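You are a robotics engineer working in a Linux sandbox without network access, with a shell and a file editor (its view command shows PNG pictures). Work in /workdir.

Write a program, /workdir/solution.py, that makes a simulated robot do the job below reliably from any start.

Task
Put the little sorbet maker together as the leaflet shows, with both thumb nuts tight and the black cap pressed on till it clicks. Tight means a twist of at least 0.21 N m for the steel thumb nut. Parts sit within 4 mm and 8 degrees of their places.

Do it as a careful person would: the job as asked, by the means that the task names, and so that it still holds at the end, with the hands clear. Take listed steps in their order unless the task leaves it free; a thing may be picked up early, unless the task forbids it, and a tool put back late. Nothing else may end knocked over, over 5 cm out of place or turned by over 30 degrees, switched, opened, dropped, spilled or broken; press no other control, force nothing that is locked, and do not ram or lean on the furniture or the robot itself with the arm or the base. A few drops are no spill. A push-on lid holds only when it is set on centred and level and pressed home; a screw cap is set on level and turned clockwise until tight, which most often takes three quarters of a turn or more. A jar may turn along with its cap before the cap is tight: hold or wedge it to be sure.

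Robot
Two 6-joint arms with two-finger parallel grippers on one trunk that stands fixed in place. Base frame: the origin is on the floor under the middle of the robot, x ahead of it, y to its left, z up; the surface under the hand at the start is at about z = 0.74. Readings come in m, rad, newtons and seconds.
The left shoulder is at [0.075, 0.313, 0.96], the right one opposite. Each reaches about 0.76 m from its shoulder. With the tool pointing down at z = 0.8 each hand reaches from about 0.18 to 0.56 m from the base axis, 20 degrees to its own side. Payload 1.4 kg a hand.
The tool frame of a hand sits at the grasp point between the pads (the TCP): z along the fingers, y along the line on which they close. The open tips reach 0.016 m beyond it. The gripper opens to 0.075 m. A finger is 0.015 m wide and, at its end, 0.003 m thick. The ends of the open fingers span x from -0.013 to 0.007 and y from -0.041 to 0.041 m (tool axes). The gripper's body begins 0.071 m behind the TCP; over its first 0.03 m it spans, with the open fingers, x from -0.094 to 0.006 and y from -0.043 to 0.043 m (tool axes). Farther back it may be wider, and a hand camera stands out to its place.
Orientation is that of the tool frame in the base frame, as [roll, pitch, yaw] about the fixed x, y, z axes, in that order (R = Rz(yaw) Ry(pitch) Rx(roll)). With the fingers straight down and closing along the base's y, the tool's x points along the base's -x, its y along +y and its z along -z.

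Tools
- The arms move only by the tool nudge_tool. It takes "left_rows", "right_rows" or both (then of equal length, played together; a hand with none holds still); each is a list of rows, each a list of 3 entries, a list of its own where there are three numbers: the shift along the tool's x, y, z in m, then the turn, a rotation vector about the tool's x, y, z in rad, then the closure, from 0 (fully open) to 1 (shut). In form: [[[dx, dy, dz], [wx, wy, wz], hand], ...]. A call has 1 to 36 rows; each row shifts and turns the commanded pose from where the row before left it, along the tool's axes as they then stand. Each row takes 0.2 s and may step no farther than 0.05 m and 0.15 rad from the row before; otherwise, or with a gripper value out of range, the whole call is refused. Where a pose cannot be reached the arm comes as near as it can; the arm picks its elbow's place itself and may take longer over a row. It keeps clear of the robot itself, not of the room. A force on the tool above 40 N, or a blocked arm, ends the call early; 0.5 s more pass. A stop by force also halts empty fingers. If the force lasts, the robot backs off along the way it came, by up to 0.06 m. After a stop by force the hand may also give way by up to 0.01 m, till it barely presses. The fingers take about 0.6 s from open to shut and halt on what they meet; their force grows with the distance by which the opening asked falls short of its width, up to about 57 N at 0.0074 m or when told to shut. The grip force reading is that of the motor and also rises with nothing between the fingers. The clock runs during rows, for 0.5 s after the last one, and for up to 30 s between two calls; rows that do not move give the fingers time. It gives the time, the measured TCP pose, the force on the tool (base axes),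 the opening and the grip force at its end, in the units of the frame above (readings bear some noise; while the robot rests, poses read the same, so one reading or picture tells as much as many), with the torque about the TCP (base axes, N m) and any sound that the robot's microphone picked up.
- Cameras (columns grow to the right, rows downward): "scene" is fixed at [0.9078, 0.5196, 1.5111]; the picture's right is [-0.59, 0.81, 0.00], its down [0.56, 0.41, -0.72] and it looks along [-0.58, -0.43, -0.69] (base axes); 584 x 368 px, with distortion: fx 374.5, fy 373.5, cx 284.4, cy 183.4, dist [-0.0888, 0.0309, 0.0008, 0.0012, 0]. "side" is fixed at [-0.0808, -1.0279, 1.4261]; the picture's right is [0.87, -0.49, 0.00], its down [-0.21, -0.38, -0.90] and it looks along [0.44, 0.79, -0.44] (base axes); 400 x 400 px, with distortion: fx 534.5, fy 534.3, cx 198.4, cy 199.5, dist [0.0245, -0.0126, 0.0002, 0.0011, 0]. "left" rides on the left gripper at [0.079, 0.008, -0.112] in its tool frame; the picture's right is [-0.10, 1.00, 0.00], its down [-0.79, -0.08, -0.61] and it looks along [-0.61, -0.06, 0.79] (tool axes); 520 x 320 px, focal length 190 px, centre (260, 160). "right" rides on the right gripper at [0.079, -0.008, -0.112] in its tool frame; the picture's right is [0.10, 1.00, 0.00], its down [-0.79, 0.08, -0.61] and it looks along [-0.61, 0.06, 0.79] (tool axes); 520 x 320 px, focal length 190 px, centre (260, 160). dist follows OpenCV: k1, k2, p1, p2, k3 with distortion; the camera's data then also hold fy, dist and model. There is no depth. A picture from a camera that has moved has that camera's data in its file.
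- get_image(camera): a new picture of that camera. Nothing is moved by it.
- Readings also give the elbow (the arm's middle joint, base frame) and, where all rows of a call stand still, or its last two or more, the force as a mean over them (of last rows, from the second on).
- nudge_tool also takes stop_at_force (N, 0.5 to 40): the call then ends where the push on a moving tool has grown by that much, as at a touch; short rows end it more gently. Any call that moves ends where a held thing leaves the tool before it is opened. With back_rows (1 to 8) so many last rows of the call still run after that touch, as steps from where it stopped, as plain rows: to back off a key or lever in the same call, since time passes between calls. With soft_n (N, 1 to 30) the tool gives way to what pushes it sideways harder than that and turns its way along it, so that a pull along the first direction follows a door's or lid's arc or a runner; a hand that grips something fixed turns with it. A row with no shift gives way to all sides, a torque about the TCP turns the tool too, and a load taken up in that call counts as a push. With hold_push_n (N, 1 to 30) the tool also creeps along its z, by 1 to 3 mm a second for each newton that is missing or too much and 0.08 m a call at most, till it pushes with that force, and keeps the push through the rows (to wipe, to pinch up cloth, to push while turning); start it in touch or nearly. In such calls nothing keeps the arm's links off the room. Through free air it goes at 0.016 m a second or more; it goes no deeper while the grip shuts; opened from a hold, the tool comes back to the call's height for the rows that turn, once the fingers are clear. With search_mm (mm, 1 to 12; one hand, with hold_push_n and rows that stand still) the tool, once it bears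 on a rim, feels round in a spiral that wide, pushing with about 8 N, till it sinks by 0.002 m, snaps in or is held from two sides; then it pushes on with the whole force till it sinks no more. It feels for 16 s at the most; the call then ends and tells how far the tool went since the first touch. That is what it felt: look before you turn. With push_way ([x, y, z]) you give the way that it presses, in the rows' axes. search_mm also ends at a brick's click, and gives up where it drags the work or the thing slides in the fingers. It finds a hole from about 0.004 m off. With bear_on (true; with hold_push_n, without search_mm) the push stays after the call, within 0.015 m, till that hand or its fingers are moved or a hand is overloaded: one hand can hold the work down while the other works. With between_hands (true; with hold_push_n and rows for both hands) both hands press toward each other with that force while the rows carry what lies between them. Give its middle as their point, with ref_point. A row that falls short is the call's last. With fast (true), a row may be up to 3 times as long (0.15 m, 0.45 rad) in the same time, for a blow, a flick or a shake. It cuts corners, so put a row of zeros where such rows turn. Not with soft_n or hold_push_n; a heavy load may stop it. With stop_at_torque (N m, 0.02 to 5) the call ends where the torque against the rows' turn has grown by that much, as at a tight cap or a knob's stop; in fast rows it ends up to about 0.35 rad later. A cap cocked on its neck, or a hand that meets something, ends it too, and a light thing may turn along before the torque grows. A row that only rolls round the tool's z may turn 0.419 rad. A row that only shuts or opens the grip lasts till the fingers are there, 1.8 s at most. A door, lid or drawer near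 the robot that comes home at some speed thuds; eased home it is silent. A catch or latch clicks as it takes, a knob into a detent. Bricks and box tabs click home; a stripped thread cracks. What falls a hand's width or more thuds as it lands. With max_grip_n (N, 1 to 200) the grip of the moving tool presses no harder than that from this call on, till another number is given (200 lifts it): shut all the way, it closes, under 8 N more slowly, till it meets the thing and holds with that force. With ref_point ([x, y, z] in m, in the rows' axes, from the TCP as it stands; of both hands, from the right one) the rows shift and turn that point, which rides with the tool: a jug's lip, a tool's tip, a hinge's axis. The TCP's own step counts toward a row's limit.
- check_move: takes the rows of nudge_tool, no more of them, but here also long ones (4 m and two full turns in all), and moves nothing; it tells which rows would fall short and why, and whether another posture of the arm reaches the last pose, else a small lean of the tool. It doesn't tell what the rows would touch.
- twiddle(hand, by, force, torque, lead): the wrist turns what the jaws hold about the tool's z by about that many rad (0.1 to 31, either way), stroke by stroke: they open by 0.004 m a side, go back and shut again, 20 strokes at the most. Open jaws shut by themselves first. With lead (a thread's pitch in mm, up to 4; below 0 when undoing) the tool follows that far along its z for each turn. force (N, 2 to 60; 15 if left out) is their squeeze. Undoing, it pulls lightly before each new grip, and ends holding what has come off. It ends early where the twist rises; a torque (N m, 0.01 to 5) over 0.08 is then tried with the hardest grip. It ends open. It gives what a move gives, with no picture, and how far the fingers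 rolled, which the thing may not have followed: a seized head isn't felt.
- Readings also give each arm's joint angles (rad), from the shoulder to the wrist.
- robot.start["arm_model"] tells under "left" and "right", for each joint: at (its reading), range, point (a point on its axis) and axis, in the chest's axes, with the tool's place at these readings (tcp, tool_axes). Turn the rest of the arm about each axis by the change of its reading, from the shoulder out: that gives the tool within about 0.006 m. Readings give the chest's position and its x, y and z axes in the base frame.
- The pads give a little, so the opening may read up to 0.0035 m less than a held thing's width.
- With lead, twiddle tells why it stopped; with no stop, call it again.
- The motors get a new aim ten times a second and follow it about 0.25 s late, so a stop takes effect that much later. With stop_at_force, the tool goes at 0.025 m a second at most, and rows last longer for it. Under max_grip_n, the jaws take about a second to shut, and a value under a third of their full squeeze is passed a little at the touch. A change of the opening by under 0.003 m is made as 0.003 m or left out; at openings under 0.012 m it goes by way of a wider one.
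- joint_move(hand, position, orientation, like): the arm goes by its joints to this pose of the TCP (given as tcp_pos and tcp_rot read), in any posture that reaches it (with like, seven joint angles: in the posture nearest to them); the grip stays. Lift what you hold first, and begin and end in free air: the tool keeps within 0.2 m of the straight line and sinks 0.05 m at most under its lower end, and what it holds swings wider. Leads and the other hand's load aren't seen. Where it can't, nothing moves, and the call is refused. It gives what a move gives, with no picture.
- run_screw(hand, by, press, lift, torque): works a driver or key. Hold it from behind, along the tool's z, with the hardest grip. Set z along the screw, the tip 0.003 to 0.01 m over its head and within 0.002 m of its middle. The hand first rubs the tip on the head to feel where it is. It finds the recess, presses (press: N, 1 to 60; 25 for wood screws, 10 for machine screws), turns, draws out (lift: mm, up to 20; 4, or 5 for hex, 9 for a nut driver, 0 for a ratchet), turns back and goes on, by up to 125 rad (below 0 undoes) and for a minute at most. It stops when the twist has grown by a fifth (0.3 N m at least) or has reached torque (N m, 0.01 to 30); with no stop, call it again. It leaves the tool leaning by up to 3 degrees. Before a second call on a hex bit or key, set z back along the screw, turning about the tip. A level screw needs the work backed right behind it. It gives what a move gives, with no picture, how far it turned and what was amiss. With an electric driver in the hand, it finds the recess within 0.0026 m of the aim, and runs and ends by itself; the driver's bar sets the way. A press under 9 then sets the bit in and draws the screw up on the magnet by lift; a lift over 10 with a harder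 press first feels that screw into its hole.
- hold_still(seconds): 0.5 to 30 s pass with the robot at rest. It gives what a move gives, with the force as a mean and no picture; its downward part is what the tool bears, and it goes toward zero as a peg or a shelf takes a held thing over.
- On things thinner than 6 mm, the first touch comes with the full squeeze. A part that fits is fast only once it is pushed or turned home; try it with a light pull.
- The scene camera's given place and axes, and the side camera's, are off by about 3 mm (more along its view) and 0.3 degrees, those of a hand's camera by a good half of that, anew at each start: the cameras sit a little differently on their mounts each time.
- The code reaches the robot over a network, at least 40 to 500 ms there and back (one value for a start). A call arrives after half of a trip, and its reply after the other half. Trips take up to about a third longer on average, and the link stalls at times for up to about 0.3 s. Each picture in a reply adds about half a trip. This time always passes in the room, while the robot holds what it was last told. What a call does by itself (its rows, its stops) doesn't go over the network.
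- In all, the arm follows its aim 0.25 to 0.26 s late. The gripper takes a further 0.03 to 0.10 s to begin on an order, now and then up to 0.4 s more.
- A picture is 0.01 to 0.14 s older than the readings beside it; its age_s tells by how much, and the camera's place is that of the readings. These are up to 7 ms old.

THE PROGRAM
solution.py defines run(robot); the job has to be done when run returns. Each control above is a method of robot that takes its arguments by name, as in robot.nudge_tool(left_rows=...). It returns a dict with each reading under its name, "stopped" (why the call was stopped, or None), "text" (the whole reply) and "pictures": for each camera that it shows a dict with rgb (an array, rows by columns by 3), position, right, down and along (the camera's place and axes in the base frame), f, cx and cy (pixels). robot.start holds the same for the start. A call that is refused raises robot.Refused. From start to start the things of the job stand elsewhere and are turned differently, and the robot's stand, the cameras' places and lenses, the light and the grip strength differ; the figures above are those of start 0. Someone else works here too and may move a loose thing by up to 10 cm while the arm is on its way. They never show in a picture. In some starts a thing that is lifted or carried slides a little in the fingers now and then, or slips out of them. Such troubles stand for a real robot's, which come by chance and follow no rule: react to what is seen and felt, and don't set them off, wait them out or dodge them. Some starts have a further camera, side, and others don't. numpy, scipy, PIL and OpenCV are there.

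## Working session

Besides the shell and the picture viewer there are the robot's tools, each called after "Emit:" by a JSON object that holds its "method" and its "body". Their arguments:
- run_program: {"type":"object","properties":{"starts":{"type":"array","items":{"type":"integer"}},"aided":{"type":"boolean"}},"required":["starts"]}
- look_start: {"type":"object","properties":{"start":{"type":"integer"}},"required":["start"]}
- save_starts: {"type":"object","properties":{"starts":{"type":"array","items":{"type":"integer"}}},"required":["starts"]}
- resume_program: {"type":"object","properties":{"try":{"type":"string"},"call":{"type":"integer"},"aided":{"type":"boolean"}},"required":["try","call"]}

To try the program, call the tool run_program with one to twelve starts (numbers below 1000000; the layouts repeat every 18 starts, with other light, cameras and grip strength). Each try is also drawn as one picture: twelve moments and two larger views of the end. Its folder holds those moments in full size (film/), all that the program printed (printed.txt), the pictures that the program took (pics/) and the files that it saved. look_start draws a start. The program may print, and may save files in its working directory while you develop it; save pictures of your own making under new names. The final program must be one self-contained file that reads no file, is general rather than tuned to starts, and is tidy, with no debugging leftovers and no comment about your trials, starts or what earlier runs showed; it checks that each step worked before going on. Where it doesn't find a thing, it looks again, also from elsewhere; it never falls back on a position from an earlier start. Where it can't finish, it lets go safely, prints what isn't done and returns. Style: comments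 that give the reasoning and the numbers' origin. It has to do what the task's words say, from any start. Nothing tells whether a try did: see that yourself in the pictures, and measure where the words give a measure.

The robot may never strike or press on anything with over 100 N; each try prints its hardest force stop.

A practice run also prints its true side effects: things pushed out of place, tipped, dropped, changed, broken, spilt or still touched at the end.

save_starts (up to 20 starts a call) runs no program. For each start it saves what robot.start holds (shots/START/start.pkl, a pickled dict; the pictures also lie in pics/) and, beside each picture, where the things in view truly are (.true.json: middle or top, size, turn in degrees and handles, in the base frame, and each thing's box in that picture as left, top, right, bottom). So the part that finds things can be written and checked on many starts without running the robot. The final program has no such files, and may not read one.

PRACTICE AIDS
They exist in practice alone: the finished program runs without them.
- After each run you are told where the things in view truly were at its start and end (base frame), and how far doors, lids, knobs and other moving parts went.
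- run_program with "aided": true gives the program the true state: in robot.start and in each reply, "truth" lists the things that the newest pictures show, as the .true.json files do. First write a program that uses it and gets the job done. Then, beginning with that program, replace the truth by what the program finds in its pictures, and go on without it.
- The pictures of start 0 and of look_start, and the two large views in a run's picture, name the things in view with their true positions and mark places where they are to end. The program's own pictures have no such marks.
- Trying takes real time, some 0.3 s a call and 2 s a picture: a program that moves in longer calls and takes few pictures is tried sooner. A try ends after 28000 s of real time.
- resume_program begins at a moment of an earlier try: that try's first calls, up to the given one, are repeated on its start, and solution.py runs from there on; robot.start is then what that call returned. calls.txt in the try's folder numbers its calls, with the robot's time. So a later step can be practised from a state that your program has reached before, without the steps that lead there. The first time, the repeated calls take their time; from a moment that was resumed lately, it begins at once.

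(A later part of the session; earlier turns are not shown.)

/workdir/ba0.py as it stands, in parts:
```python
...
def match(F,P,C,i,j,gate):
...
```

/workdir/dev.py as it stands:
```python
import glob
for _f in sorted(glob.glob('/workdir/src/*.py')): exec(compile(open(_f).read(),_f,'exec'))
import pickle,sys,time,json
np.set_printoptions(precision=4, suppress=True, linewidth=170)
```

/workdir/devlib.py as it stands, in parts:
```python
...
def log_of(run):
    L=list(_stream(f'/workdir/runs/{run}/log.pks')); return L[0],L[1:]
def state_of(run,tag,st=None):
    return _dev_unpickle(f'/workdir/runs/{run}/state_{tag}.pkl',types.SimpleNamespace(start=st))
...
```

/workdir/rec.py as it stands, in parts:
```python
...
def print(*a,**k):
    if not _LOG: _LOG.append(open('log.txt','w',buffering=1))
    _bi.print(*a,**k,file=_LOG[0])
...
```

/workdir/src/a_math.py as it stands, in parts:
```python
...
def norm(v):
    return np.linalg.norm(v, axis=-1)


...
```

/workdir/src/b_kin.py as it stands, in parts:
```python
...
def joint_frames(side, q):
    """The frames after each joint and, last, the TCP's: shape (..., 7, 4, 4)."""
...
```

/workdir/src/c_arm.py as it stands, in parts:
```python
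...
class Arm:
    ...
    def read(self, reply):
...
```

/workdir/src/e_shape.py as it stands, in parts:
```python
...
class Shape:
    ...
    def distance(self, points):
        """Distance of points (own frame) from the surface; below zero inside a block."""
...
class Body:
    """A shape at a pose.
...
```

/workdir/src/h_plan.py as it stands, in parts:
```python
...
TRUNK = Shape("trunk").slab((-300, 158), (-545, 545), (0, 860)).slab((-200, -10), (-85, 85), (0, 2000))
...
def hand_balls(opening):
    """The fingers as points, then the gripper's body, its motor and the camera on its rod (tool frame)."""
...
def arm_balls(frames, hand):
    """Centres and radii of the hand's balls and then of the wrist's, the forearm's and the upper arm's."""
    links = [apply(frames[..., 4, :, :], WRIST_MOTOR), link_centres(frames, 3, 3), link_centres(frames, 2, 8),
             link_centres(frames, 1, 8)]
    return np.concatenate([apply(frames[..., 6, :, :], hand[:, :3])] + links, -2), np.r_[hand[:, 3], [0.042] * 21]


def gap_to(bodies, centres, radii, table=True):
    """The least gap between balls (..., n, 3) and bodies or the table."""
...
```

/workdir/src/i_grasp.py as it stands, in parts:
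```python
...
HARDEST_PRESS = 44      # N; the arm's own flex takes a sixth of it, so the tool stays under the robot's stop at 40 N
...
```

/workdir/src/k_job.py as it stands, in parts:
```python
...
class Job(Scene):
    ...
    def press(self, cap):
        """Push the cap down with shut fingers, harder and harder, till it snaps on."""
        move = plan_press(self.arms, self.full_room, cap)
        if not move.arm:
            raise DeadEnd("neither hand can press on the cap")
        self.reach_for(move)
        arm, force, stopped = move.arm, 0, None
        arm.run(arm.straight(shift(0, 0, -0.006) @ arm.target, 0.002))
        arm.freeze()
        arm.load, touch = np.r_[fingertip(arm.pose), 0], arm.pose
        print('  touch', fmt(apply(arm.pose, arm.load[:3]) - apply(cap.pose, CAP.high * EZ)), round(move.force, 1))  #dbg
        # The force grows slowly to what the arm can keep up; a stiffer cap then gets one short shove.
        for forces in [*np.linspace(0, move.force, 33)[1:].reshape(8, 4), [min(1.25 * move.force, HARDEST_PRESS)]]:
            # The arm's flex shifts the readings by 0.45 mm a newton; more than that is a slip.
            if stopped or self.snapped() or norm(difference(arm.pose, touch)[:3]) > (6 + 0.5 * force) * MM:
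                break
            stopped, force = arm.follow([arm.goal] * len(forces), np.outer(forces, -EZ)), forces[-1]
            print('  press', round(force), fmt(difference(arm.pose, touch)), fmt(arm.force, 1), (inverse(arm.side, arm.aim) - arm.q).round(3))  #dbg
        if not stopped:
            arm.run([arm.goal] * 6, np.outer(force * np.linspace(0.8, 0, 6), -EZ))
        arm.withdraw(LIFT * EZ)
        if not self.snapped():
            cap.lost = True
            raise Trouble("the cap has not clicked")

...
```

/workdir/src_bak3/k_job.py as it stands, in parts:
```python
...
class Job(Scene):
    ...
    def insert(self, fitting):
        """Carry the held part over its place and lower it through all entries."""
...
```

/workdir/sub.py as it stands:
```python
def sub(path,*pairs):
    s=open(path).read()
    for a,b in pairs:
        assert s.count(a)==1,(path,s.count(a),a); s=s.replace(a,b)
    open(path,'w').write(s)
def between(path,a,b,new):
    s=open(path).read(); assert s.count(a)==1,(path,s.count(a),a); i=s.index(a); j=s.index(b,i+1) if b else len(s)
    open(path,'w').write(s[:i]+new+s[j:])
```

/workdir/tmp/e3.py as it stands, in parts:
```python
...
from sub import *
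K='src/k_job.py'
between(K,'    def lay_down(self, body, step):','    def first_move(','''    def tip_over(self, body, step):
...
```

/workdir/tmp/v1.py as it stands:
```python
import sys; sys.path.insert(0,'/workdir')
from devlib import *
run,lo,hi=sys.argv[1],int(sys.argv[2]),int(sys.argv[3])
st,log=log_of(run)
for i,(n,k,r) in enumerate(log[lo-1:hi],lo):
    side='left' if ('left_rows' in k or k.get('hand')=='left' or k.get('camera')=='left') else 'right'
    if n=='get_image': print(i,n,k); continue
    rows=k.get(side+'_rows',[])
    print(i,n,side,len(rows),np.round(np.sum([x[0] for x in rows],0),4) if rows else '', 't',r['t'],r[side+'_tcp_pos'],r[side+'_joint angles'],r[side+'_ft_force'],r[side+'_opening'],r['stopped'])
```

```bash
cd /workdir && for d in runs/024_start* runs/023_start* runs/022_start*; do [ -f $d/log.txt ] && echo "$d $(grep ' T .* pail' $d/log.txt | tail -1 | sed 's/.*T //') | $(grep ' T .* dasher' $d/log.txt | tail -1| sed 's/.*T //') | $(grep ' T .* crank' $d/log.txt | tail -1| sed 's/.*T //')"; done | cut -c6-220
```

```text
024_start72 372 pail [0.401, -0.027, 0.838] 167.0 0 [0.74, 0.937] | 446 dasher [0.403, -0.029, 0.856] 166.0 0 [0.758, 0.954] | 446 crank [0.412, 0.005, 0.954] 76.0 4 [0.918, 0.991]
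024_start79 318 pail [0.462, 0.059, 0.838] -94.0 0 [0.74, 0.937] | 471 dasher [0.463, 0.059, 0.856] 85.0 1 [0.758, 0.955] | 471 crank [0.498, 0.055, 0.954] -5.0 5 [0.918, 0.991]
024_start81 245 pail [0.321, -0.037, 0.838] 160.0 0 [0.74, 0.937] | 484 dasher [0.323, -0.036, 0.856] -20.0 0 [0.758, 0.954] | 484 crank [0.312, -0.068, 0.954] -110.0 4 [0.918, 0.991]
024_start85 305 pail [0.512, -0.005, 0.838] -87.0 0 [0.74, 0.937] | 502 dasher [0.513, -0.004, 0.856] 94.0 0 [0.758, 0.954] | 517 crank [0.548, -0.001, 0.954] 5.0 4 [0.918, 0.991]
024_start87 512 pail [0.478, 0.011, 0.838] -103.0 0 [0.74, 0.937] | 602 dasher [0.48, 0.011, 0.856] -103.0 1 [0.758, 0.955] | 602 crank [0.514, 0.002, 0.954] -13.0 5 [0.918, 0.991]
024_start88 335 pail [0.422, -0.181, 0.838] -79.0 0 [0.74, 0.937] | 480 dasher [0.423, -0.181, 0.856] -80.0 0 [0.758, 0.954] | 480 crank [0.458, -0.175, 0.954] 10.0 4 [0.918, 0.991]
024_start89 560 pail [0.452, 0.017, 0.838] -95.0 0 [0.74, 0.937] | 560 dasher [0.453, 0.016, 0.856] -96.0 1 [0.758, 0.955] | 560 crank [0.488, 0.011, 0.954] -6.0 4 [0.918, 0.991]
023_start54 225 pail [0.402, -0.028, 0.838] 167.0 0 [0.74, 0.937] | 274 dasher [0.402, -0.026, 0.856] 166.0 0 [0.758, 0.954] | 6 crank [0.394, 0.426, 0.769] -178.0 9 [0.73, 0.809]
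023_start56 420 pail [0.487, 0.09, 0.838] 163.0 0 [0.74, 0.937] | 515 dasher [0.488, 0.089, 0.856] -16.0 0 [0.758, 0.954] | 515 crank [0.479, 0.056, 0.954] -106.0 4 [0.918, 0.991]
023_start57 386 pail [0.416, -0.084, 0.838] -93.0 0 [0.74, 0.937] | 502 dasher [0.417, -0.084, 0.856] 88.0 0 [0.758, 0.954] | 479 crank [0.382, -0.082, 0.954] 178.0 4 [0.918, 0.991]
023_start58 318 pail [0.398, 0.059, 0.838] 107.0 0 [0.74, 0.937] | 471 dasher [0.398, 0.059, 0.856] 107.0 0 [0.758, 0.954] | 471 crank [0.432, 0.07, 0.954] 17.0 4 [0.918, 0.991]
023_start62 361 pail [0.353, 0.059, 0.838] -35.0 0 [0.74, 0.937] | 419 dasher [0.354, 0.06, 0.856] 147.0 0 [0.758, 0.954] | 441 crank [0.335, 0.03, 0.954] -123.0 4 [0.918, 0.991]
023_start65 254 pail [0.467, 0.008, 0.838] 154.0 0 [0.74, 0.937] | 536 dasher [0.468, 0.007, 0.856] -29.0 0 [0.758, 0.954] | 536 crank [0.485, 0.038, 0.954] 60.0 4 [0.918, 0.99]
023_start67 6 pail [0.511, -0.005, 0.838] -87.0 0 [0.74, 0.937] | 243 dasher [0.511, -0.006, 0.856] 97.0 0 [0.758, 0.954] | 6 crank [0.484, 0.287, 0.777] -64.0 9 [0.738, 0.817]
023_start69 6 pail [0.478, 0.012, 0.838] -102.0 0 [0.74, 0.937] | 421 dasher [0.477, 0.013, 0.856] -111.0 0 [0.758, 0.954] | 6 crank [0.385, 0.252, 0.769] -92.0 9 [0.73, 0.809]
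022_start37 597 pail [0.483, -0.029, 0.838] -9.0 0 [0.74, 0.937] | 785 dasher [0.485, -0.029, 0.856] -6.0 0 [0.758, 0.954] | 785 crank [0.482, -0.064, 0.954] -96.0 4 [0.918, 0.991]
022_start41 502 pail [0.398, -0.054, 0.838] -88.0 0 [0.74, 0.937] | 688 dasher [0.398, -0.053, 0.856] 97.0 0 [0.758, 0.954] | 688 crank [0.432, -0.049, 0.954] 7.0 4 [0.918, 0.991]
022_start42 288 pail [0.447, -0.119, 0.838] -16.0 0 [0.74, 0.937] | 288 dasher [0.448, -0.12, 0.856] 164.0 0 [0.758, 0.954] | 435 crank [0.438, -0.153, 0.954] -106.0 4 [0.918, 0.991]
022_start43 938 pail [0.456, 0.053, 0.838] -92.0 0 [0.74, 0.937] | 938 dasher [0.457, 0.053, 0.856] 88.0 0 [0.758, 0.954] | 6 crank [0.295, 0.231, 0.769] -92.0 9 [0.73, 0.809]
022_start45 308 pail [0.321, -0.036, 0.838] 159.0 0 [0.74, 0.937] | 308 dasher [0.322, -0.035, 0.856] -21.0 0 [0.758, 0.954] | 6 crank [0.383, 0.176, 0.777] -27.0 9 [0.738, 0.817]
022_start46 305 pail [0.406, -0.14, 0.838] -98.0 0 [0.74, 0.937] | 488 dasher [0.407, -0.141, 0.856] 82.0 0 [0.758, 0.954] | 465 crank [0.373, -0.136, 0.954] 172.0 4 [0.918, 0.991]
022_start48 483 pail [0.479, 0.014, 0.838] -10.0 0 [0.74, 0.937] | 607 dasher [0.481, 0.015, 0.856] 170.0 0 [0.758, 0.954] | 607 crank [0.476, -0.019, 0.954] -100.0 4 [0.918, 0.991]
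022_start50 529 pail [0.419, 0.014, 0.838] -92.0 0 [0.74, 0.937] | 674 dasher [0.421, 0.013, 0.856] -89.0 0 [0.758, 0.954] | 674 crank [0.386, 0.013, 0.954] -179.0 4 [0.918, 0.991]
```

```bash
cd /workdir && W=170 ./L 039_start131 "checkpoint 5nut" 200 | grep -v "None \['stops so far\|trim" | head -70; echo; W=170 ./L 039_start129 "checkpoint 5nut" 70 | grep -v "None \['stops so far\|trim" | head -50
```

```text
== checkpoint 5nut call 460 t 1329.1 real 2915
crank left 6.4 width 22.0 pitch 52 60 sweep 0 t 1329.1
   arrive [-1.8 0.5 -0.9 0.3 2.7 2.3] [1.5 -0.1 5 -1.4 0.6 -0.9] [1.3 -0.3 -2.3 1.2 -1.6 0.4]
  at pick [1.5 -0 1.3] [-1 -0.2 -1.9 -3 8.1 4.9]
  closed [-1.6 -1 -1 7.6 -9.2 -1.8] 0.0209 51.9
   >> 1353.6 stopped in row 7 (left hand): the held thing left the tool 
Trouble: the left arm was stopped in row 7 (left hand): the held thing left the tool t 1354.7
  locate crank 0.02 [7.6 24.6 -36.8 26 37.2 -38.9] 8 0.6347209104230712
crank left 4.7 width 24.0 pitch 22 30 sweep 0 t 1403.8
   arrive [-0.8 -1 -1 -3.9 9.9 1.8] [-2.4 9.1 -5 7.4 -1 -5] [1.2 -0.1 -1.9 0.4 -2.4 -0.1]
   >> 1430.0 None ["left hand out of reach approached as far as the arm can: row 7 (row 7: the arm would meet the robot's body; short by 0.006 m and 0.0 rad)"] []
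Trouble: the left arm was out of reach t 1431.0
crank left 6.3 width 24.0 pitch 22 30 sweep 0 t 1437.0
   arrive [-0.7 0.4 -1.1 -0.5 1.8 -0.3] [2.5 2.8 3.2 -4.7 -1 2.6] [1.4 -0.2 -1.6 -0.3 -2 0.7]
   >> 1449.2 None ["left hand out of reach approached as far as the arm can: row 7 (row 7: the arm would meet the robot's body; short by 0.005 m and 0.0 rad)"] []
Trouble: the left arm was out of reach t 1450.3
crank left 7.8 width 22.0 pitch 33 36 sweep 0 t 1456.2
   arrive [-0.9 -0.5 -0.2 0.6 4.8 0.4] [-1.8 2.1 -0.4 4.3 -0.2 -2.5] [1.4 -0.9 -1 -0.1 -1.5 0.5]
  at pick [1.4 -0.4 -0] [-1.4 0.4 0 0.4 5.3 -5]
  closed [0.3 1 -0.7 -0.8 0.8 -5.7] 0.021 52.2
  lifted [0.4 -0.4 -0.7 -1.9 -1.9 -1.7] 0.021 [-0.1 0.8 -2.6]
  observer options 60 [ 0.24 -0.26  0.51  0.62  0.26  1.11] [-164.6 -85.2 140.5] 1.5
   arrive [0.7 0.6 -1.4 6.6 2 0.7] [0.9 5.4 -5.5 6.1 4.1 0.7] [1.8 -0.3 -2.2 0.2 -2.2 0.9]
  dip dasher 196.0 [[0.8 0.2 -1.2]] [-1.2 0.3 0.3]
  dip dasher 196.0 [[-0 0.3 -8.5]] [1.1 -2.4 0]
  sink dasher 185.0 -8.2
  seat [-0.2 -1.8 0.9 -4.4 -4.9 -2.6] [5.4 -2.9 3.7]
  adopt? [-0.4 0.9 0.1 -51.5 -8.3 34.7]
== checkpoint 6crank call 549 t 1530.4 real 3176
cap left 4.3 width 22.0 pitch 24 24 sweep 0 t 1530.4
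   arrive [-1.4 -0.7 -0.5 -5.3 2.2 -2.1] [0.7 -0.9 4.1 -1 -6 0.4] [1.4 -1.2 -1.2 -1.9 -4.2 0.1]
  at pick [0.9 0.1 -0] [-0.9 -0.1 0 -5.5 1.1 -0.1]
  closed [-0.4 0.6 0 -2.9 4.3 0.3] 0.0209 52.1
  lifted [1.4 -0.3 0.2 -3.2 -7 -0.2] 0.0209 [-0.8 -0.2 -3.8]
  observer options 60 [ 0.04 -0.18  0.93  0.13  0.63  1.51] [-151.8 -112.1 96.3] 1.8
   arrive [0.4 -0.3 3.6 -6.3 0.7 -0.2] [2 1.7 -16.5 10.8 -5.5 -0] [1.4 -0.6 -1.5 -1.6 -2.2 0.6]
  dip crank 30.0 [[0.7 -0.9 1]] [-5.4 5.4 -0.2]
  rubbed [0.4 -0.8 -5.4 3.8 4.6 0.1]
  sink crank 30.0 -7.3
  seat [0.5 -1.7 -0.1 -10.4 -2.8 -5.2] [4.5 -6.3 4.2]
  tug [2.9 -2.7] 1.1
  seat [1.9 -0.5 -0.4 -3.8 -7.2 0.8] [4.3 -5 5.5]
  adopt? [0.2 -1.7 0 -5.7 -2.1 3.6]
cap right 3.6 width 0.0 pitch 20 False sweep 0 t 1614.6
   arrive [0.3 0.5 -1.9 -1.9 5.6 -0.7] [0.1 7.4 -4.3 2.4 1.3 1.2] [-1 1.3 -3.2 0.3 1.5 -1.5]
   arrive [0.6 -0.4 -1.7 -0.6 0.1 -0.9] [-1.3 0.1 6.8 -6.4 -0.3 -0.5] [-1 0.5 -2.8 0 1.4 -1.6]
  at pick [-0.2 -0.9 0.7] [0.2 0.9 -0.7 -1.3 -0.8 3.3]
  touch [-0.8 0.2 1.1] 35.1
  press 4 [0.1 -0.6 -0.1 -2 2.3 0.2] [0.3 0 3.8] [ 0.001  0.021  0.016  0.014 -0.002  0.001]
  press 9 [0.3 -1.4 -1 -5.3 4.6 -1.9] [-5.8 -4 3.9] [ 0.002  0.041  0.032  0.031 -0.002 -0.   ]
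  press 13 [-0.7 -0.6 -1.6 -7.5 4.9 0.8] [2.9 2 13.4] [-0.001  0.064  0.046  0.049 -0.004 -0.   ]
  press 18 [-0.8 -1.9 -2.3 -9.4 7.2 -0] [-0.3 -0.4 16] [ 0.002  0.087  0.059  0.066 -0.007  0.002]
  press 22 [-1.8 -2.3 -3.1 -13.6 9.9 1.8] [0.1 -1.1 20.9] [ 0.     0.109  0.072  0.082 -0.007  0.002]
   >> 1656.3 None ['heard: snap'] ['heard']
  press 26 [-2.8 -3.8 -7.1 -22.7 21.4 1.1] [-0.2 0.9 23.1] [ 0.002  0.125  0.085  0.095 -0.009  0.003]
  crank off 2.2
== checkpoint 7cap call 607 t 1664.5 real 3435
== end t 1671.5 calls 611 real 3444 cpu 144 rss 388

== checkpoint 5nut call 395 t 1094.5 real 2585
crank left 23.1 width 18.0 pitch 11 11 sweep 0 t 1094.5
   arrive [0.1 -1.2 0 -1.8 -5.3 2.2] [-3.1 -0.9 0.9 -4.7 3.5 -5.1] [-0.6 -0.5 -1.3 -3.9 1.3 -1]
  at pick [-0.7 0.2 -0.1] [0.7 -0.2 0.1 -4.1 -5.9 2.1]
  closed [0.9 -0.3 -0.5 2 9.8 2.1] 0.0178 58.6
  lifted [0.2 -0.2 -1 -0.2 -1.5 2.1] 0.0178 [-0.1 2.4 -2.4]
  set down [369.8 198.4 762.1] 75 87
  locate crank 0.02 [-1.1 0.4 -1.1 13.1 13.2 14.6] 86 0.6713119242747541
crank left 14.6 width 22.0 pitch 40 48 sweep 0 t 1186.0
   arrive [-1.2 0.7 -1 3.1 5.2 -2.7] [1.6 1.6 1 3 -1.1 4.8] [-0.1 0.2 -1.8 -1.3 0.9 0.1]
  at pick [1.5 -0.4 0.1] [-1.4 0.6 -0.3 -2.2 4.6 -0.7]
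  closed [-0.6 0.1 0.3 -5.7 -3.5 1.3] 0.0213 59.1
  lifted [0.6 0.2 0.1 -4.2 -0.3 -1.4] 0.0213 [-0.3 0.2 -5]
  observer options 60 [ 0.52 -0.41  1.07 -0.11 -0.37  1.34] [-168.1 0.8 26] 1.3
   arrive [0.4 -0.5 -1.9 5.8 -2 1.5] [-1.8 2.7 0.1 -2.6 6.6 -1.9] [-0.2 -0 -1.5 -2 -0.5 -0.5]
  dip dasher 196.0 [[-1 -0.5 -6.9]] [1.7 -1 0.1]
  sink dasher 185.0 -8.7
  seat [0.5 -0.9 1.7 -6.4 -7.2 1.1] [2.9 -0.8 2.1]
Trouble: the crank does not sit right t 1265.6
  locate crank 0.02 [74.9 -65 -159.2 -1216.4 1087.7 -1069.6] 88 0.1624395572081972
  locate crank 0.13 [3.6 0.1 -2.6 -11.6 -40.1 -3.9] 3 0.6094832170198444
  adopt? [0.4 -3.3 0.5 -55.2 19.2 2.6]
== checkpoint 6crank call 484 t 1341.5 real 2928
cap right 3.4 width 22.0 pitch 18 18 sweep 0 t 1341.5
   arrive [-1 0.4 -0.6 0 4.2 4.9] [1 2.2 -1.1 1.5 4.5 -2.7] [-0.4 1 -3.1 0.8 2.3 -1.4]
  at pick [0.8 -0.9 -0.5] [-0.8 0.9 0.5 0.6 2.8 5.6]
  closed [0.6 -1 0.3 0.8 0.3 2.6] 0.0202 59.3
  lifted [-0.7 -0 -1.8 -1.4 1 0.7] 0.0218 [-0.4 -0.1 -2.9]
  observer options 60 [-0.14  0.77 -0.5   1.17 -0.94  0.12] [-14.4 308 49.4] 1.9
   arrive [0.5 0.1 -1.5 -0.9 4.5 0.1] [-1.1 6 -3.3 1.5 1.8 -0.8] [-0.4 0.7 -2.8 -0.3 2.3 -0.8]
  dip crank 30.0 [[0.1 0.5 -2]] [0.8 1.3 0.6]
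  dip crank 30.0 [[-0.4 0.9 -7.7]] [-2.1 -0.7 0.4]
  seat [2.1 0.5 -0.6 5.1 -5.8 -0.6] [5.8 2.7 3.9]
  tug [3.2 -1.9] 3.4
  seat [2.3 0.1 -0.3 1.8 -10.8 1.3] [-1.9 -2.8 1.5]
  adopt? [-0.1 -2.1 -0.5 -6 -1.8 5.6]
cap right 3.2 width 0.0 pitch 16 False sweep 0 t 1403.5
   arrive [0.6 -0 -1.5 -5 2.8 3.2] [0.5 6.7 -4.6 2.8 -2.1 -3.4] [0.1 1.2 -4 1.2 0.1 -0.8]
  at pick [-0.3 0 1] [0.3 -0 -1 -4.9 2.9 2.7]
  touch [-0.3 -0.7 -0.3] 36.1
  press 5 [-0.6 0.2 -0.9 -3.8 2.5 3.4] [-4.2 -2.1 0.5] [-0.002  0.021  0.012  0.011  0.002  0.002]
  press 9 [-0.9 -0.1 -1.9 -4.8 4.2 3.4] [-2.9 -1.1 4.7] [-0.001  0.043  0.024  0.023  0.002  0.001]
  press 14 [-2 -0.3 -2.4 -11.1 10.9 4.8] [1 -0.2 12] [-0.003  0.06   0.046  0.024  0.004  0.003]
  press 18 [-2.7 -0.6 -4.1 -12.6 13.5 4.7] [-2.2 -0.6 14.9] [-0.003  0.085  0.052  0.041  0.005  0.002]
   >> 1431.4 None ['heard: snap'] ['heard']
  press 23 [-2.2 -0.5 -5.1 -12.6 13.5 4.7] [-0.5 -0.2 19.3] [-0.002  0.105  0.067  0.054  0.005  0.002]
Trouble: the crank is not where it was t 1440.8
  crank off -2.3
== checkpoint 7cap call 542 t 1452.8 real 3111
== end t 1460.6 calls 546 real 3120 cpu 141 rss 377
```

```bash
cd /workdir && cat src/h_plan.py && sed -n 17,150p src/i_grasp.py
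```

```text
# ----------------------------------------------------------------------------
# Keeping clear of things. The arm is a set of balls: rows of x, y, z, radius.
# ----------------------------------------------------------------------------
FAR = 0.04          # clearance beyond this is not told apart
# The trunk's beam, its mast and the two arms' feet, as check_move shows them, with 8 mm to spare.
TRUNK = Shape("trunk").slab((-300, 158), (-545, 545), (0, 860)).slab((-200, -10), (-85, 85), (0, 2000))
for _y in (-300, 300):
    TRUNK.slab((0, 116), (_y - 56, _y + 56), (800, 1008))
WRIST_MOTOR = np.outer([0.035, 0.064], EZ)     # the motor of the wrist's yaw stands out along its axis
OTHER_ARM_GAP = 0.04    # the robot stops an arm that comes this near the other


def hand_balls(opening):
    """The fingers as points, then the gripper's body, its motor and the camera on its rod (tool frame)."""
    balls = []
    for z in np.r_[16, 11, 6, 0, -7:-70:-10.3] * MM:
        x0, x1, thick = (np.interp(-z, -FINGER[:, 0], FINGER[:, k]) for k in (1, 2, 3))
        # Far from the tips an error in the hand's lean tells more, so they get some room.
        balls += [[x, side * (opening / 2 + y), z, max(-0.06 * z, 0)] for side in (1, -1) for y in (0, thick)
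                  for x in np.linspace(x0, x1, 2 + int((x1 - x0) / 0.016))]
    balls += [[x, y, -0.087, 0.023] for x in np.linspace(-0.078, -0.006, 4) for y in (-0.028, 0, 0.028)]
    balls += [[-0.044, 0, z, 0.038] for z in (-0.115, -0.14, -0.166)]
    balls += [[x, 0, -0.125, 0.014] for x in (0, 0.02, 0.04, 0.06)] + [[0.084, 0, -0.12, 0.026]]
    return np.array(balls)


def link_centres(frames, first, count):
    """Points along the link that starts at a joint."""
    share = np.linspace(0, 1, count)[:, None]
    return frames[..., first, None, :3, 3] * (1 - share) + frames[..., first + 1, None, :3, 3] * share


def arm_balls(frames, hand):
    """Centres and radii of the hand's balls and then of the wrist's, the forearm's and the upper arm's."""
    links = [apply(frames[..., 4, :, :], WRIST_MOTOR), link_centres(frames, 3, 3), link_centres(frames, 2, 8),
             link_centres(frames, 1, 8)]
    return np.concatenate([apply(frames[..., 6, :, :], hand[:, :3])] + links, -2), np.r_[hand[:, 3], [0.042] * 21]


def gap_to(bodies, centres, radii, table=True):
    """The least gap between balls (..., n, 3) and bodies or the table."""
    gaps = np.minimum(centres[..., 2] - TABLE * table - radii, FAR)
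    reach = np.broadcast_to(radii, gaps.shape)
    for body in bodies:
        back = inv(body.pose)
        own = (centres.reshape(-1, 3) @ back[:3, :3].T + back[:3, 3]).reshape(centres.shape)
        near = np.maximum(body.shape.low - own, own - body.shape.high).max(-1) < reach + FAR
        if near.any():
            gaps[near] = np.minimum(gaps[near], body.shape.distance(own[near]) - reach[near])
    return gaps.min(-1)


class Room:
    """The space that one arm has, among some bodies and the other arm in some postures."""

    def __init__(self, arm, bodies, opening, carried=None, other=None):
        self.arm, self.bodies = arm, bodies
        self.hand = hand_balls(opening)
        if carried is not None:
            self.hand = np.vstack([np.c_[carried, np.zeros(len(carried))], self.hand])
        self.other = other

    def gap(self, q):
        """Clearance (m) of each posture in q; below zero where it collides."""
        q = np.atleast_2d(q)
        if len(q) == 0:
            return np.zeros(0)
        centres, radii = arm_balls(self.arm.true_frames(q, 0.0), self.hand)
        gaps = gap_to(self.bodies, centres[:, :-8], (radii + 0.005 * (radii > 0.01))[:-8])
        # The robot judges its own body by its readings; it lets the wrist come 8 mm nearer than the hand.
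        frames = joint_frames(self.arm.side, q)
        centres = arm_balls(frames, self.hand)[0]
        gaps = np.minimum(gaps, gap_to([Body(TRUNK, np.eye(4))], centres[:, :-8], (radii - 0.008 * (radii > 0.04))[:-8]))
        # Only the hand's outlying parts can meet the own arm.
        tips = np.linalg.norm(self.hand[:, :3] - [-0.044, 0, -0.166], axis=1) > 0.11
        some = np.flatnonzero(tips)[::-3]
        own = norm(centres[:, some, None] - centres[:, None, -16:]) - radii[some, None] - radii[-16:]
        gaps = np.minimum(gaps, own.min((1, 2)))
        if self.other is not None:
            some = np.flatnonzero((radii > 0.01) | (np.arange(len(radii)) % 8 == 0))
            low, high = centres.min((0, 1)) - 0.15, centres.max((0, 1)) + 0.15
            for centre, radius in zip(*self.other):
                if np.all((centre > low) & (centre < high)):
                    apart = (norm(centres[:, some] - centre) - radii[some]).min(1) - radius
                    gaps = np.minimum(gaps, apart - OTHER_ARM_GAP + 0.005)
        return gaps

    def route(self, start, goal, rng, wanted=0.018):
        """Joint corners of a clear way, by two random trees grown toward each other."""
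        ends = np.array([start, goal])
        end_gaps = self.gap(ends)

        def clear(a, b):
            # Near a tight start or goal the way may be as tight as they are.
            path = np.linspace(a, b, 2 + int(np.abs(b - a).max() / 0.025))
            needed = (end_gaps - 0.002 + 0.03 * np.abs(path[:, None] - ends).max(2)).min(1)
            return np.all(self.gap(path) >= np.minimum(needed, wanted))

        if clear(start, goal):
            return [goal]
        trees = [[[start]], [[goal]]]   # each node is kept as the way that leads to it
        for attempt in range(1500):
            mine, theirs = trees[attempt % 2], trees[1 - attempt % 2]
            sample_q = np.clip(start + rng.random() * (goal - start) + rng.normal(0, 0.45, 6), Q_MIN + 0.1, Q_MAX - 0.1)
            way = min(mine, key=lambda w: norm(w[-1] - sample_q))
            q = way[-1] + (sample_q - way[-1]) * min(1, rng.uniform(0.15, 0.7) / norm(sample_q - way[-1]))
            if not clear(way[-1], q):
                continue
            mine.append(way + [q])
            rest = min(theirs, key=lambda w: norm(w[-1] - q))
            if clear(q, rest[-1]):
                corners = mine[-1] + rest[::-1] if attempt % 2 == 0 else rest + mine[-1][::-1]
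                short = [0]
                while short[-1] < len(corners) - 1:
                    short.append(next(k for k in range(len(corners) - 1, short[-1], -1)
                                      if k == short[-1] + 1 or clear(corners[short[-1]], corners[k])))
                return [corners[k] for k in short[1:]]
        raise Trouble("no clear way was found")
def symmetries(shape):
    return spin(2, np.arange(shape.folds or 24) * 2 * np.pi / (shape.folds or 24))


@functools.cache
def holds(shape):
    """For each pinch: its width, the hand's poses in the part's frame, and their costs."""
    found = []
    for centre, axis, width, cost in shape.pinches:
        across = EZ if abs(axis[2]) < 0.5 else EX
        frames = [make_pose(centre, np.c_[np.cross(y, across), y, across]) for y in (axis, -axis)]
        # The finger narrows to its tip, so the deeper the part sits the better; its middle is at x = -1 mm.
        leans, depths = (a.ravel() for a in np.meshgrid(np.arange(0, 360, 6) * DEG, np.arange(1, 14, 3) * MM))
        hands = np.concatenate([frame @ spin(1, leans) @ shift(np.c_[0 * depths + MM, 0 * depths, -depths])
                                for frame in frames])
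        costs = cost + np.tile(depths / 0.008, 2) ** 2
        # Nothing but the pads may touch the part; inside the can they do so with their edges.
        balls, aloft = hand_balls(width + (SLACK if shape is CAN else 0.006)), shift(0, 0, 1)
        free = gap_to([Body(shape, aloft)], apply(aloft @ hands, balls[:, :3]), balls[:, 3]) > 0.002
        found.append((width, hands[free], costs[free]))
    return found


def open_side(body):
    """The side from which fingers get at a part: from above, but at the can through its mouth."""
    return body.pose[:3, 2] if body.shape is CAN else EZ


def way_in(body, hands):
    """The direction from which open fingers come: as near to the open side as it can be along the pads."""
    y, side = hands[..., :3, 1], open_side(body)
    return unit(side - y * (y @ side)[..., None])


def stance_cost(room, hands, lifts, leeway=0.0):
    """How awkward it is to have the hand at each pose, and lifted from it by each of lifts; inf if it cannot be."""
    costs = np.where((hands[:, 2, 2] < -0.1) & (np.abs(hands[:, 2, 1]) < 0.6), 3 * hands[:, 2, 1] ** 2, np.inf)
    postures = []
    for lift in [np.zeros((len(hands), 3)), *lifts]:
        fine = np.flatnonzero(np.isfinite(costs))
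        q = np.zeros((len(hands), 6))
        if len(fine):
            q[fine] = room.arm.solve(shift(np.broadcast_to(lift, (len(hands), 3))[fine]) @ hands[fine])
        spare = joint_room(q)
        costs += np.where(spare > 0.05, (0.1 / np.maximum(spare, 0.05)) ** 2, np.inf) / (1 + len(lifts))
        postures.append(q)
    for q, least in zip(postures, [1.5 * MM] + [4 * MM] * len(lifts)):
        fine = np.flatnonzero(np.isfinite(costs))
        for part in np.array_split(fine, len(fine) // 300 + 1) if len(fine) else ():
            gaps = room.gap(q[part]) + leeway
            costs[part] += np.where(gaps > least, (2 * least / np.maximum(gaps, least)) ** 2, np.inf)
    return costs


@dataclasses.dataclass
class Move:
    """One way to carry a part."""
    cost: float = np.inf
    arm: Arm = None
    body: Body = None
    width: float = 0.0          # of the part between the fingers
    opening: float = 0.0
    hand: np.ndarray = None     # the hand's pose in the part's frame
    goal: np.ndarray = None     # the pose that the part is to have
    sweep: float = 0.0          # for a nut, how far the hand can turn round it, half of that to either side
    force: float = 0.0          # for the cap, the hardest press that the arm can keep up


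def hover_height(body, hands):
    """How far to draw the hand back till its fingers are 20 mm clear of the part."""
    side = open_side(body)
    return np.maximum((apply(body.pose, body.shape.hull) @ side).max() - hands[..., :3, 3] @ side, 0) + LIFT


def setting_costs(room, hands, goals, rise):
    """For each hand and goal, the cost of bringing the part there from rise (m) above."""
    return stance_cost(room, (goals @ hands[:, None]).reshape(-1, 4, 4), [rise * EZ]).reshape(len(hands), -1)


def plan_move(arms, room_for, body, pinches, lift, goals, rise, leeway):
    """The least awkward move that takes body by one of the pinches, lifts it by lift (m) and brings it to a goal.

    Where it takes the part, the arm may use up leeway (m) of the room that it usually keeps.
    """
    best, turns = Move(), symmetries(body.shape)
    for (slack, tight), (width, hands, costs), arm in itertools.product(SLACKS, pinches, arms):
        hands, costs = hands[costs + tight < best.cost], costs[costs + tight < best.cost] + tight
        if len(hands) == 0:
            continue
        room = room_for(arm, width + slack, without=[body])
        taking = (body.pose @ turns @ hands[:, None]).reshape(-1, 4, 4)
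        lifts = [way_in(body, taking) * hover_height(body, taking)[:, None]] + ([lift * EZ] if lift > LIFT else [])
        taking = stance_cost(room, taking, lifts, leeway).reshape(len(hands), -1)
        fine = costs + taking.min(1) < best.cost
        if not fine.any():
            continue
        hands, costs, taking = hands[fine], costs[fine], taking[fine]
        setting = setting_costs(room, hands, goals, rise)
        costs = costs + taking.min(1) + setting.min(1)
        k = costs.argmin()
        if costs[k] < best.cost:
            turn = turns[taking[k].argmin()]
            best = Move(costs[k], arm, body, width, width + slack, turn @ hands[k], goals[setting[k].argmin()] @ inv(turn))
    return best


def stroke_within(sweep):
    """A stroke of whole flats brings the fingers back on flats; a loose nut also turns along by its corners."""
    return sweep // FLAT * FLAT or sweep


def plan_strokes(arms, room_for, nut, seat):
    """The best hold in which to run a nut down to its seat; short strokes cost more, as more of them are needed."""
    best, (width, hands, costs), step = Move(), holds(NUT)[0], 10 * DEG
    goals, opening = seat @ spin(2, np.arange(36) * step), width + SLACK
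    # Fingers that lie nearly level would rub on the bridge.
    costs = costs + (np.arccos(-hands[:, 2, 2]) / (58 * DEG)) ** 4
    for arm in arms:
        low, high = (setting_costs(room_for(arm, opening, without=[nut]), hands, goals, rise) for rise in (0.009, 0.05))
        for steps in (4, 5, 7, 8, 9, 13, 19):
            first = steps // 2
            total = np.mean([np.roll(low, k - first, 1) for k in range(steps + 1)], 0) + 0.2 * high
            total += costs[:, None] + 9 * FLAT / stroke_within(steps * step) + 10 / steps
            k, middle = np.unravel_index(total.argmin(), total.shape)
            if total[k, middle] < best.cost:
                goal = goals[middle] @ spin(2, (first - steps / 2) * step)
                hand = spin(2, heading(goal) - heading(nut.pose)) @ hands[k]
                best = Move(total[k, middle], arm, nut, width, opening, hand, sweep=steps * step)
    return best


def fingertip(hands):
    """The lower edge of the shut fingers' end (tool frame)."""
    return np.multiply.outer(np.where(hands[..., 2, 0] > 0, FINGER[0, 1], FINGER[0, 2]), EX) + FINGER[0, 0] * EZ
```

```bash
cd /workdir && grep -n " 14[234][0-9]\.[0-9] s\| 145[0-9]\.[0-9] s" runs/039_start131/calls.txt | head -30 | tr '\n' ' '; cat tmp/v3.py | head -20
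```

```text
494:494 1420.6 s nudge_tool 495:495 1420.9 s get_image 496:496 1423.8 s nudge_tool 497:497 1424.8 s joint_move 498:498 1425.2 s get_image 499:499 1427.7 s nudge_tool 500:500 1430.0 s nudge_tool 501:501 1431.0 s joint_move 502:502 1435.9 s nudge_tool 503:503 1437.0 s nudge_tool 504:504 1439.8 s nudge_tool 505:505 1440.2 s get_image 506:506 1443.0 s nudge_tool 507:507 1444.1 s joint_move 508:508 1444.4 s get_image 509:509 1447.0 s nudge_tool 510:510 1449.2 s nudge_tool 511:511 1450.3 s joint_move 512:512 1455.1 s nudge_tool 513:513 1456.2 s nudge_tool import sys; sys.path.insert(0,'/workdir')
from devlib import *
import collections
def one(run):
    try: st,log=log_of(run)
    except Exception as e: return run,[]
    out=[]
    for i,(n,k,r) in enumerate(log,1):
        if n=='get_image': continue
        for l in r.get('text','').split('\n'):
            if l.startswith(('left hand','right hand')) or (l.startswith(('left','right')) and not l.split(':')[0].endswith(('tcp_pos','tcp_rot','ft_force','ft_torque','opening','grasp_force','joint angles','elbow','mean force',"tool's z of"))):
                side=l.split()[0]
                out.append((i,l,r.get(side+'_tcp_pos'),r.get(side+'_joint angles'),r.get(side+'_opening'),[a for a in r if a.startswith(side+' ') and 'allow' not in a]))
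    return run,out
runs=[os.path.basename(p) for p in sorted(glob.glob('runs/02[2-5]_*'))]
for run,out in pmap(one,runs):
    for o in out: print(run,*o)
```

```bash
cd /workdir && python3 tmp/v1.py 039_start131 499 501 | cut -c1-220; python3 tmp/v1.py 039_start131 510 510 | cut -c1-220; cat > tmp/y6.py <<'E'
import sys; sys.path.insert(0,'/workdir')
from devlib import *
job=state_of('039_start131','5nut'); st,log=log_of('039_start131')
arm=job.arms[0]
for i in (500,510):
    arm.read(log[i-1][2]); print(arm.q.round(3),arm.opening)
    hand=hand_balls(arm.opening); fr=joint_frames('left',arm.q); c,r=arm_balls(fr,hand)
    d=TRUNK.distance(c)-r; k=np.argsort(d)[:5]
    for j in k: print('  trunk',j-len(hand) if j>=len(hand) else hand[j].round(3),c[j].round(3),r[j],round(d[j],4))
    own=norm(c[:len(hand),None]-c[None,-16:])-r[:len(hand),None]-r[-16:]
    a,b=np.unravel_index(np.argmin(own+1*(norm(hand[:,:3]-[-0.044,0,-0.166])<0.11)[:,None]),own.shape); print('  own',hand[a].round(3),b,own[a,b].round(4))
    print(fr[1:,:3,3].round(3).tolist())
E
python3 tmp/y6.py 2>&1 | grep -v ">>"
```

```text
499 nudge_tool left 7 [ 0.0049 -0.0002  0.0161] t 1427.7 [0.2679, 0.3467, 0.8125] [-0.145, -0.07, 0.0, 2.609, 0.365, 1.822, 0.635] [-0.5, 1.4, 2.7] 0.04 None
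500 nudge_tool left 9 [ 0.0189 -0.0013  0.0499] t 1430.0 [0.2674, 0.347, 0.7787] [-0.145, 0.068, 0.0, 2.669, 0.166, 1.822, 0.635] [0.4, 0.7, 2.8] 0.04 None
501 joint_move left 0  t 1431.0 [0.2678, 0.3475, 0.7787] [-0.148, 0.068, 0.0, 2.669, 0.164, 1.822, 0.634] [-1.5, -0.7, 0.3] 0.04 None
510 nudge_tool left 10 [ 0.0191 -0.0008  0.0509] t 1449.2 [0.2671, 0.3484, 0.7802] [-0.155, 0.049, 0.0, 2.684, 0.15, 1.817, 0.621] [-0.9, -0.5, 2.7] 0.04 None
[ 0.146  0.068  1.098  0.167  0.253 -0.635] 0.04
  trunk 13 [0.08  0.303 0.96 ] 0.042 -0.0782
  trunk 14 [0.082 0.303 0.998] 0.042 -0.0524
  trunk 15 [0.085 0.304 1.035] 0.042 -0.0147
  trunk [ 0.084  0.    -0.12   0.026] [0.19  0.256 0.864] 0.026 0.0057
  trunk 16 [0.087 0.304 1.073] 0.042 0.0229
  own [ 0.084  0.    -0.12   0.026] 8 0.0854
[[0.08, 0.303, 0.96], [0.098, 0.306, 1.223], [0.248, 0.328, 1.022], [0.265, 0.33, 0.95], [0.265, 0.33, 0.95], [0.267, 0.347, 0.779]]
[ 0.156  0.047  1.114  0.151  0.246 -0.622] 0.04
  trunk 13 [0.08  0.303 0.96 ] 0.042 -0.0782
  trunk 14 [0.082 0.303 0.998] 0.042 -0.0523
  trunk 15 [0.083 0.304 1.035] 0.042 -0.0147
  trunk [ 0.084  0.    -0.12   0.026] [0.187 0.258 0.864] 0.026 0.0034
  trunk 16 [0.085 0.304 1.073] 0.042 0.023
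  own [ 0.084  0.    -0.12   0.026] 8 0.0832
[[0.08, 0.303, 0.96], [0.092, 0.305, 1.224], [0.243, 0.329, 1.023], [0.261, 0.332, 0.951], [0.261, 0.332, 0.951], [0.267, 0.348, 0.78]]
```

```bash
cd /workdir && for f in runs/039*/log.txt; do grep -B3 "checkpoint [45]nut" <(grep "   turn\|checkpoint" $f) | grep -v "^--" | sed -e 's/^\[[0-9]*\]//' -e 's/off \[[^]]*\] //' | awk '{if($1=="turn") printf "%s>%s go%s tq%s o%s | ",$2,$3,$6,$10,$12; else print ""}'; done
```

```text
0>10 go0.01 tq110.0] o0.0247 | 10>20 go0.00 tq250.0] o0.0247 | 20>28 go0.00 tq510.0] o0.0247 | 
161>170 go0.01 tq130.0] o0.0247 | 170>179 go0.00 tq180.0] o0.0247 | 1>8 go0.00 tq480.0] o0.0247 | 
30>40 go0.00 tq230.0] o0.0245 | 40>49 go0.00 tq370.0] o0.0248 | 49>57 go0.00 tq650.0] o0.0248 | 
19>29 go0.00 tq90.0] o0.0248 | 29>38 go0.00 tq200.0] o0.0248 | 38>47 go0.00 tq470.0] o0.0248 | 
110>120 go0.01 tq160.0] o0.0246 | 1>10 go0.00 tq250.0] o0.0246 | 10>19 go0.00 tq440.0] o0.0246 | 
40>50 go0.00 tq100.0] o0.0246 | 50>59 go0.00 tq250.0] o0.0246 | 59>67 go0.00 tq590.0] o0.0246 | 
170>180 go0.01 tq140.0] o0.0246 | 1>10 go0.00 tq280.0] o0.0246 | 10>19 go0.00 tq490.0] o0.025 | 
-1>9 go0.00 tq180.0] o0.025 | 9>18 go0.00 tq320.0] o0.025 | 18>27 go0.00 tq590.0] o0.025 | 
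20>30 go0.01 tq40.0] o0.0247 | 30>39 go0.00 tq280.0] o0.0247 | 39>48 go0.00 tq530.0] o0.0247 | 
29>39 go0.00 tq170.0] o0.0247 | 39>48 go0.00 tq350.0] o0.0247 | 48>57 go0.00 tq580.0] o0.0248 | 
30>41 go0.01 tq120.0] o0.0246 | 41>49 go0.00 tq250.0] o0.0246 | 49>58 go0.00 tq450.0] o0.0246 | 
109>119 go0.01 tq120.0] o0.0248 | -1>8 go0.00 tq270.0] o0.0246 | 8>17 go0.00 tq560.0] o0.0246 | 
10>20 go0.00 tq100.0] o0.0246 | 20>29 go0.00 tq280.0] o0.0246 | 29>38 go0.00 tq490.0] o0.0246 | 
170>180 go0.00 tq170.0] o0.0246 | 0>9 go0.00 tq330.0] o0.0246 | 9>17 go0.00 tq590.0] o0.0246 | 
159>169 go0.00 tq160.0] o0.0248 | 169>178 go0.00 tq360.0] o0.0248 | -1>6 go0.00 tq570.0] o0.0252 | 
11>20 go0.01 tq70.0] o0.0248 | 20>30 go0.00 tq230.0] o0.0248 | 30>38 go0.00 tq420.0] o0.0248 | 
```

```bash
cd /workdir && python3 - <<'E'
from sub import sub
sub('src/h_plan.py',("""        # The robot judges its own body by its readings; it lets the wrist come 8 mm nearer than the hand.
        frames = joint_frames(self.arm.side, q)
        centres = arm_balls(frames, self.hand)[0]
        gaps = np.minimum(gaps, gap_to([Body(TRUNK, np.eye(4))], centres[:, :-8], (radii - 0.008 * (radii > 0.04))[:-8]))
""","""        # The robot judges its own body by its readings; it keeps the camera farther off than the hand, the wrist less far.
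        centres = arm_balls(joint_frames(self.arm.side, q), self.hand)[0]
        spare = np.r_[np.zeros(len(self.hand) - 1), 0.007, [-0.008] * 13]
        gaps = np.minimum(gaps, gap_to([Body(TRUNK, np.eye(4))], centres[:, :-8], radii[:-8] + spare))
"""))
sub('src/k_job.py',("[min(1.25 * move.force, HARDEST_PRESS)]]:","[HARDEST_PRESS]]:"))
E
(python3 mock.py 0 1 2 3 4 5 6 7 8 > tmp/m1.txt 2>&1 &) ; timeout 575 python3 mock.py 9 10 11 12 13 14 15 16 17 > tmp/m2.txt 2>&1; cat tmp/m1.txt tmp/m2.txt | cut -c1-170
```

```text
(no output)
```

```bash
cd /workdir && cat tmp/m1.txt | cut -c1-170; python3 -u mock.py 9 10 11 12 13 14 15 16 17 > tmp/m2.txt 2>&1; cat tmp/m1.txt tmp/m2.txt | cut -c1-170
```

```text
 0 can 38 | dasher 85 | lid 131 | bridge 180 | nut 429 | nut 684 | crank 728 | cap 832 calls 299 rows 3246 pics 79 cpu 71
 1 can 43 | dasher 98 | lid 148 | bridge 201 | nut 445 | nut 728 | crank 774 | cap 874 calls 333 rows 3359 pics 79 cpu 66
 2 can 75 | dasher 124 | lid 192 | bridge 244 | nut 485 | nut 775 | crank 814 | cap 924 calls 349 rows 3562 pics 82 cpu 71
 3 can 40 | dasher 89 | lid 146 | bridge 200 | nut 458 | nut 689 | crank 763 | cap 854 calls 308 rows 3322 pics 81 cpu 94
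 4 can 37 | dasher 82 | lid 143 | bridge 197 | nut 445 | nut 691 | crank 730 | cap 840 calls 299 rows 3283 pics 79 cpu 94
 5 can 37 | dasher 84 | lid 138 | bridge 192 | nut 454 | nut 683 | crank 724 | cap 829 calls 301 rows 3223 pics 79 cpu 67
 6 can 39 | dasher 88 | lid 145 | bridge 199 | nut 444 | nut 690 | crank 777 | cap 884 calls 314 rows 3460 pics 81 cpu 82
 7 can 44 | dasher 102 | lid 148 | bridge 196 | nut 425 | nut 670 | crank 719 | cap 823 calls 296 rows 3211 pics 79 cpu 65
 8 can 39 | dasher 88 | lid 133 | bridge 186 | nut 422 | nut 671 | crank 715 | cap 820 calls 294 rows 3196 pics 79 cpu 70
 9 can 42 | dasher 95 | lid 144 | bridge 193 | nut 439 | nut 675 | crank 723 | cap 821 calls 293 rows 3214 pics 79 cpu 73
10 can 38 | dasher 86 | lid 147 | bridge 202 | nut 441 | nut 676 | crank 715 | cap 818 calls 286 rows 3226 pics 79 cpu 72
11 can 37 | dasher 83 | lid 131 | bridge 185 | nut 434 | nut 727 | crank 770 | cap 870 calls 333 rows 3342 pics 79 cpu 64
12 can 37 | dasher 85 | lid 135 | bridge 183 | nut 404 | nut 691 | crank 735 | cap 846 calls 332 rows 3219 pics 79 cpu 62
13 can 38 | dasher 86 | lid 138 | bridge 196 | nut 449 | nut 698 | crank 747 | cap 853 calls 312 rows 3321 pics 79 cpu 63
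14 can 37 | dasher 94 | lid 142 | bridge 188 | nut 426 | nut 677 | crank 720 | cap 815 calls 300 rows 3156 pics 79 cpu 69
15 can 44 | dasher 102 | lid 158 | bridge 212 | nut 461 | nut 714 | crank 763 | cap 862 calls 315 rows 3354 pics 79 cpu 76
16 can 36 | dasher 93 | lid 146 | bridge 203 | nut 442 | nut 678 | crank 727 | cap 852 calls 289 rows 3389 pics 79 cpu 69
17 can 41 | dasher 93 | lid 150 | bridge 243 | nut 501 | nut 746 | crank 787 | cap 885 calls 324 rows 3441 pics 82 cpu 65
```

```bash
cd /workdir && cat > tmp/y7.py <<'E'
import glob,re
n=0
for f in sorted(glob.glob('runs/01[89]_start*/log.txt')+glob.glob('runs/02[2347]_start*/log.txt')+glob.glob('runs/03[69]_start*/log.txt')+glob.glob('runs/04?_start*/log.txt')):
    L=[re.sub(r'^\[\d+\]','',l) for l in open(f,errors='ignore')]; n+=1; out=[]; part=None; takes=0
    for i,l in enumerate(L):
        m=re.match(r'(\w+) (left|right) ',l)
        if m: part=m[1]
        if l.startswith('  closed'): takes+=1
        if l.startswith('Trouble') and ('left the tool' in l or 'emptied' in l):
            loc=[x for x in L[i:i+30] if x.startswith('  locate')]
            out.append(part+(':'+loc[0].split('[')[1].split(',')[2].strip() if loc else ''))
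    if out: print(f[5:-8],takes,out)
print(n)
E
python3 tmp/y7.py; cat drop2.py | head -50
```

```text
019_start19 8 ['bridge:-32.6', 'nut']
022_start37 9 ['nut', 'nut', 'nut']
022_start43 11 ['nut:1.9', 'nut']
022_start45 6 ['nut:-159.7']
022_start48 8 ['nut']
022_start50 9 ['nut', 'nut', 'nut', 'nut']
023_start65 9 ['bridge:-182.5']
023_start69 7 ['lid:-38.9']
036_start137 9 ['nut:-31.2']
039_start131 12 ['lid:-191.8', 'lid:-35.1', 'nut:-36.6', 'crank:-36.8']
039_start132 10 ['nut:-33.1']
61

_SAB={0:dict(can=['low']),1:dict(dasher=['high']),2:dict(can=['low'],dasher=['high']),4:dict(dasher=['high']),5:dict(can=['low']),7:dict(can=['high']),8:dict(dasher=['high']),9:dict(can=['low'],dasher=['high'])}
_PAILS={0: [0.402, -0.028], 1: [0.484, -0.027], 2: [0.486, 0.09], 3: [0.415, -0.084], 4: [0.398, 0.059], 5: [0.398, -0.053], 6: [0.447, -0.12], 7: [0.461, 0.059], 8: [0.353, 0.059], 9: [0.322, -0.036], 10: [0.406, -0.141], 11: [0.468, 0.008], 12: [0.479, 0.015], 13: [0.511, -0.005], 14: [0.421, 0.014], 15: [0.478, 0.012], 16: [0.418, -0.176], 17: [0.452, 0.017]}
_drops={}
_run=run
def run(robot):
    global _drops
    c=[t for t in robot.start["truth"] if t["name"]=="little sorbet pail"][0]["centre"]
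    L=min(_PAILS,key=lambda s:np.hypot(_PAILS[s][0]-c[0],_PAILS[s][1]-c[1]))
    _drops=_SAB.get(L,{}); print("layout",L,_drops)
    _run(robot)
_take,_do,_back=Job.take,Job.do,Job.back_off
def take(self,move,step):
    _take(self,move,step); arm=move.arm
    if _drops.get(step.shape.name):
        how=_drops[step.shape.name].pop(0); print('SABOTAGE',how)
        if how=='high': arm.run(arm.straight(shift(0,0,.06)@arm.target))
        arm.held,held=None,arm.held
        arm.play_rows(arm.finger_rows(arm.opening+.022)+arm.finger_rows(arm.opening+.022)*2+arm.finger_rows(0)); arm.held=held
        raise Trouble('sabotage')
def do(self,step):
    if step.shape is LID or step.shape is DASHER and 'dasher' not in _drops: raise DeadEnd('test over')
    _do(self,step)
_n=[0]
def back_off(self):
    _back(self); _n[0]+=1
    if _n[0]>7: raise DeadEnd('too many')
Job.take,Job.do,Job.back_off=take,do,back_off
```

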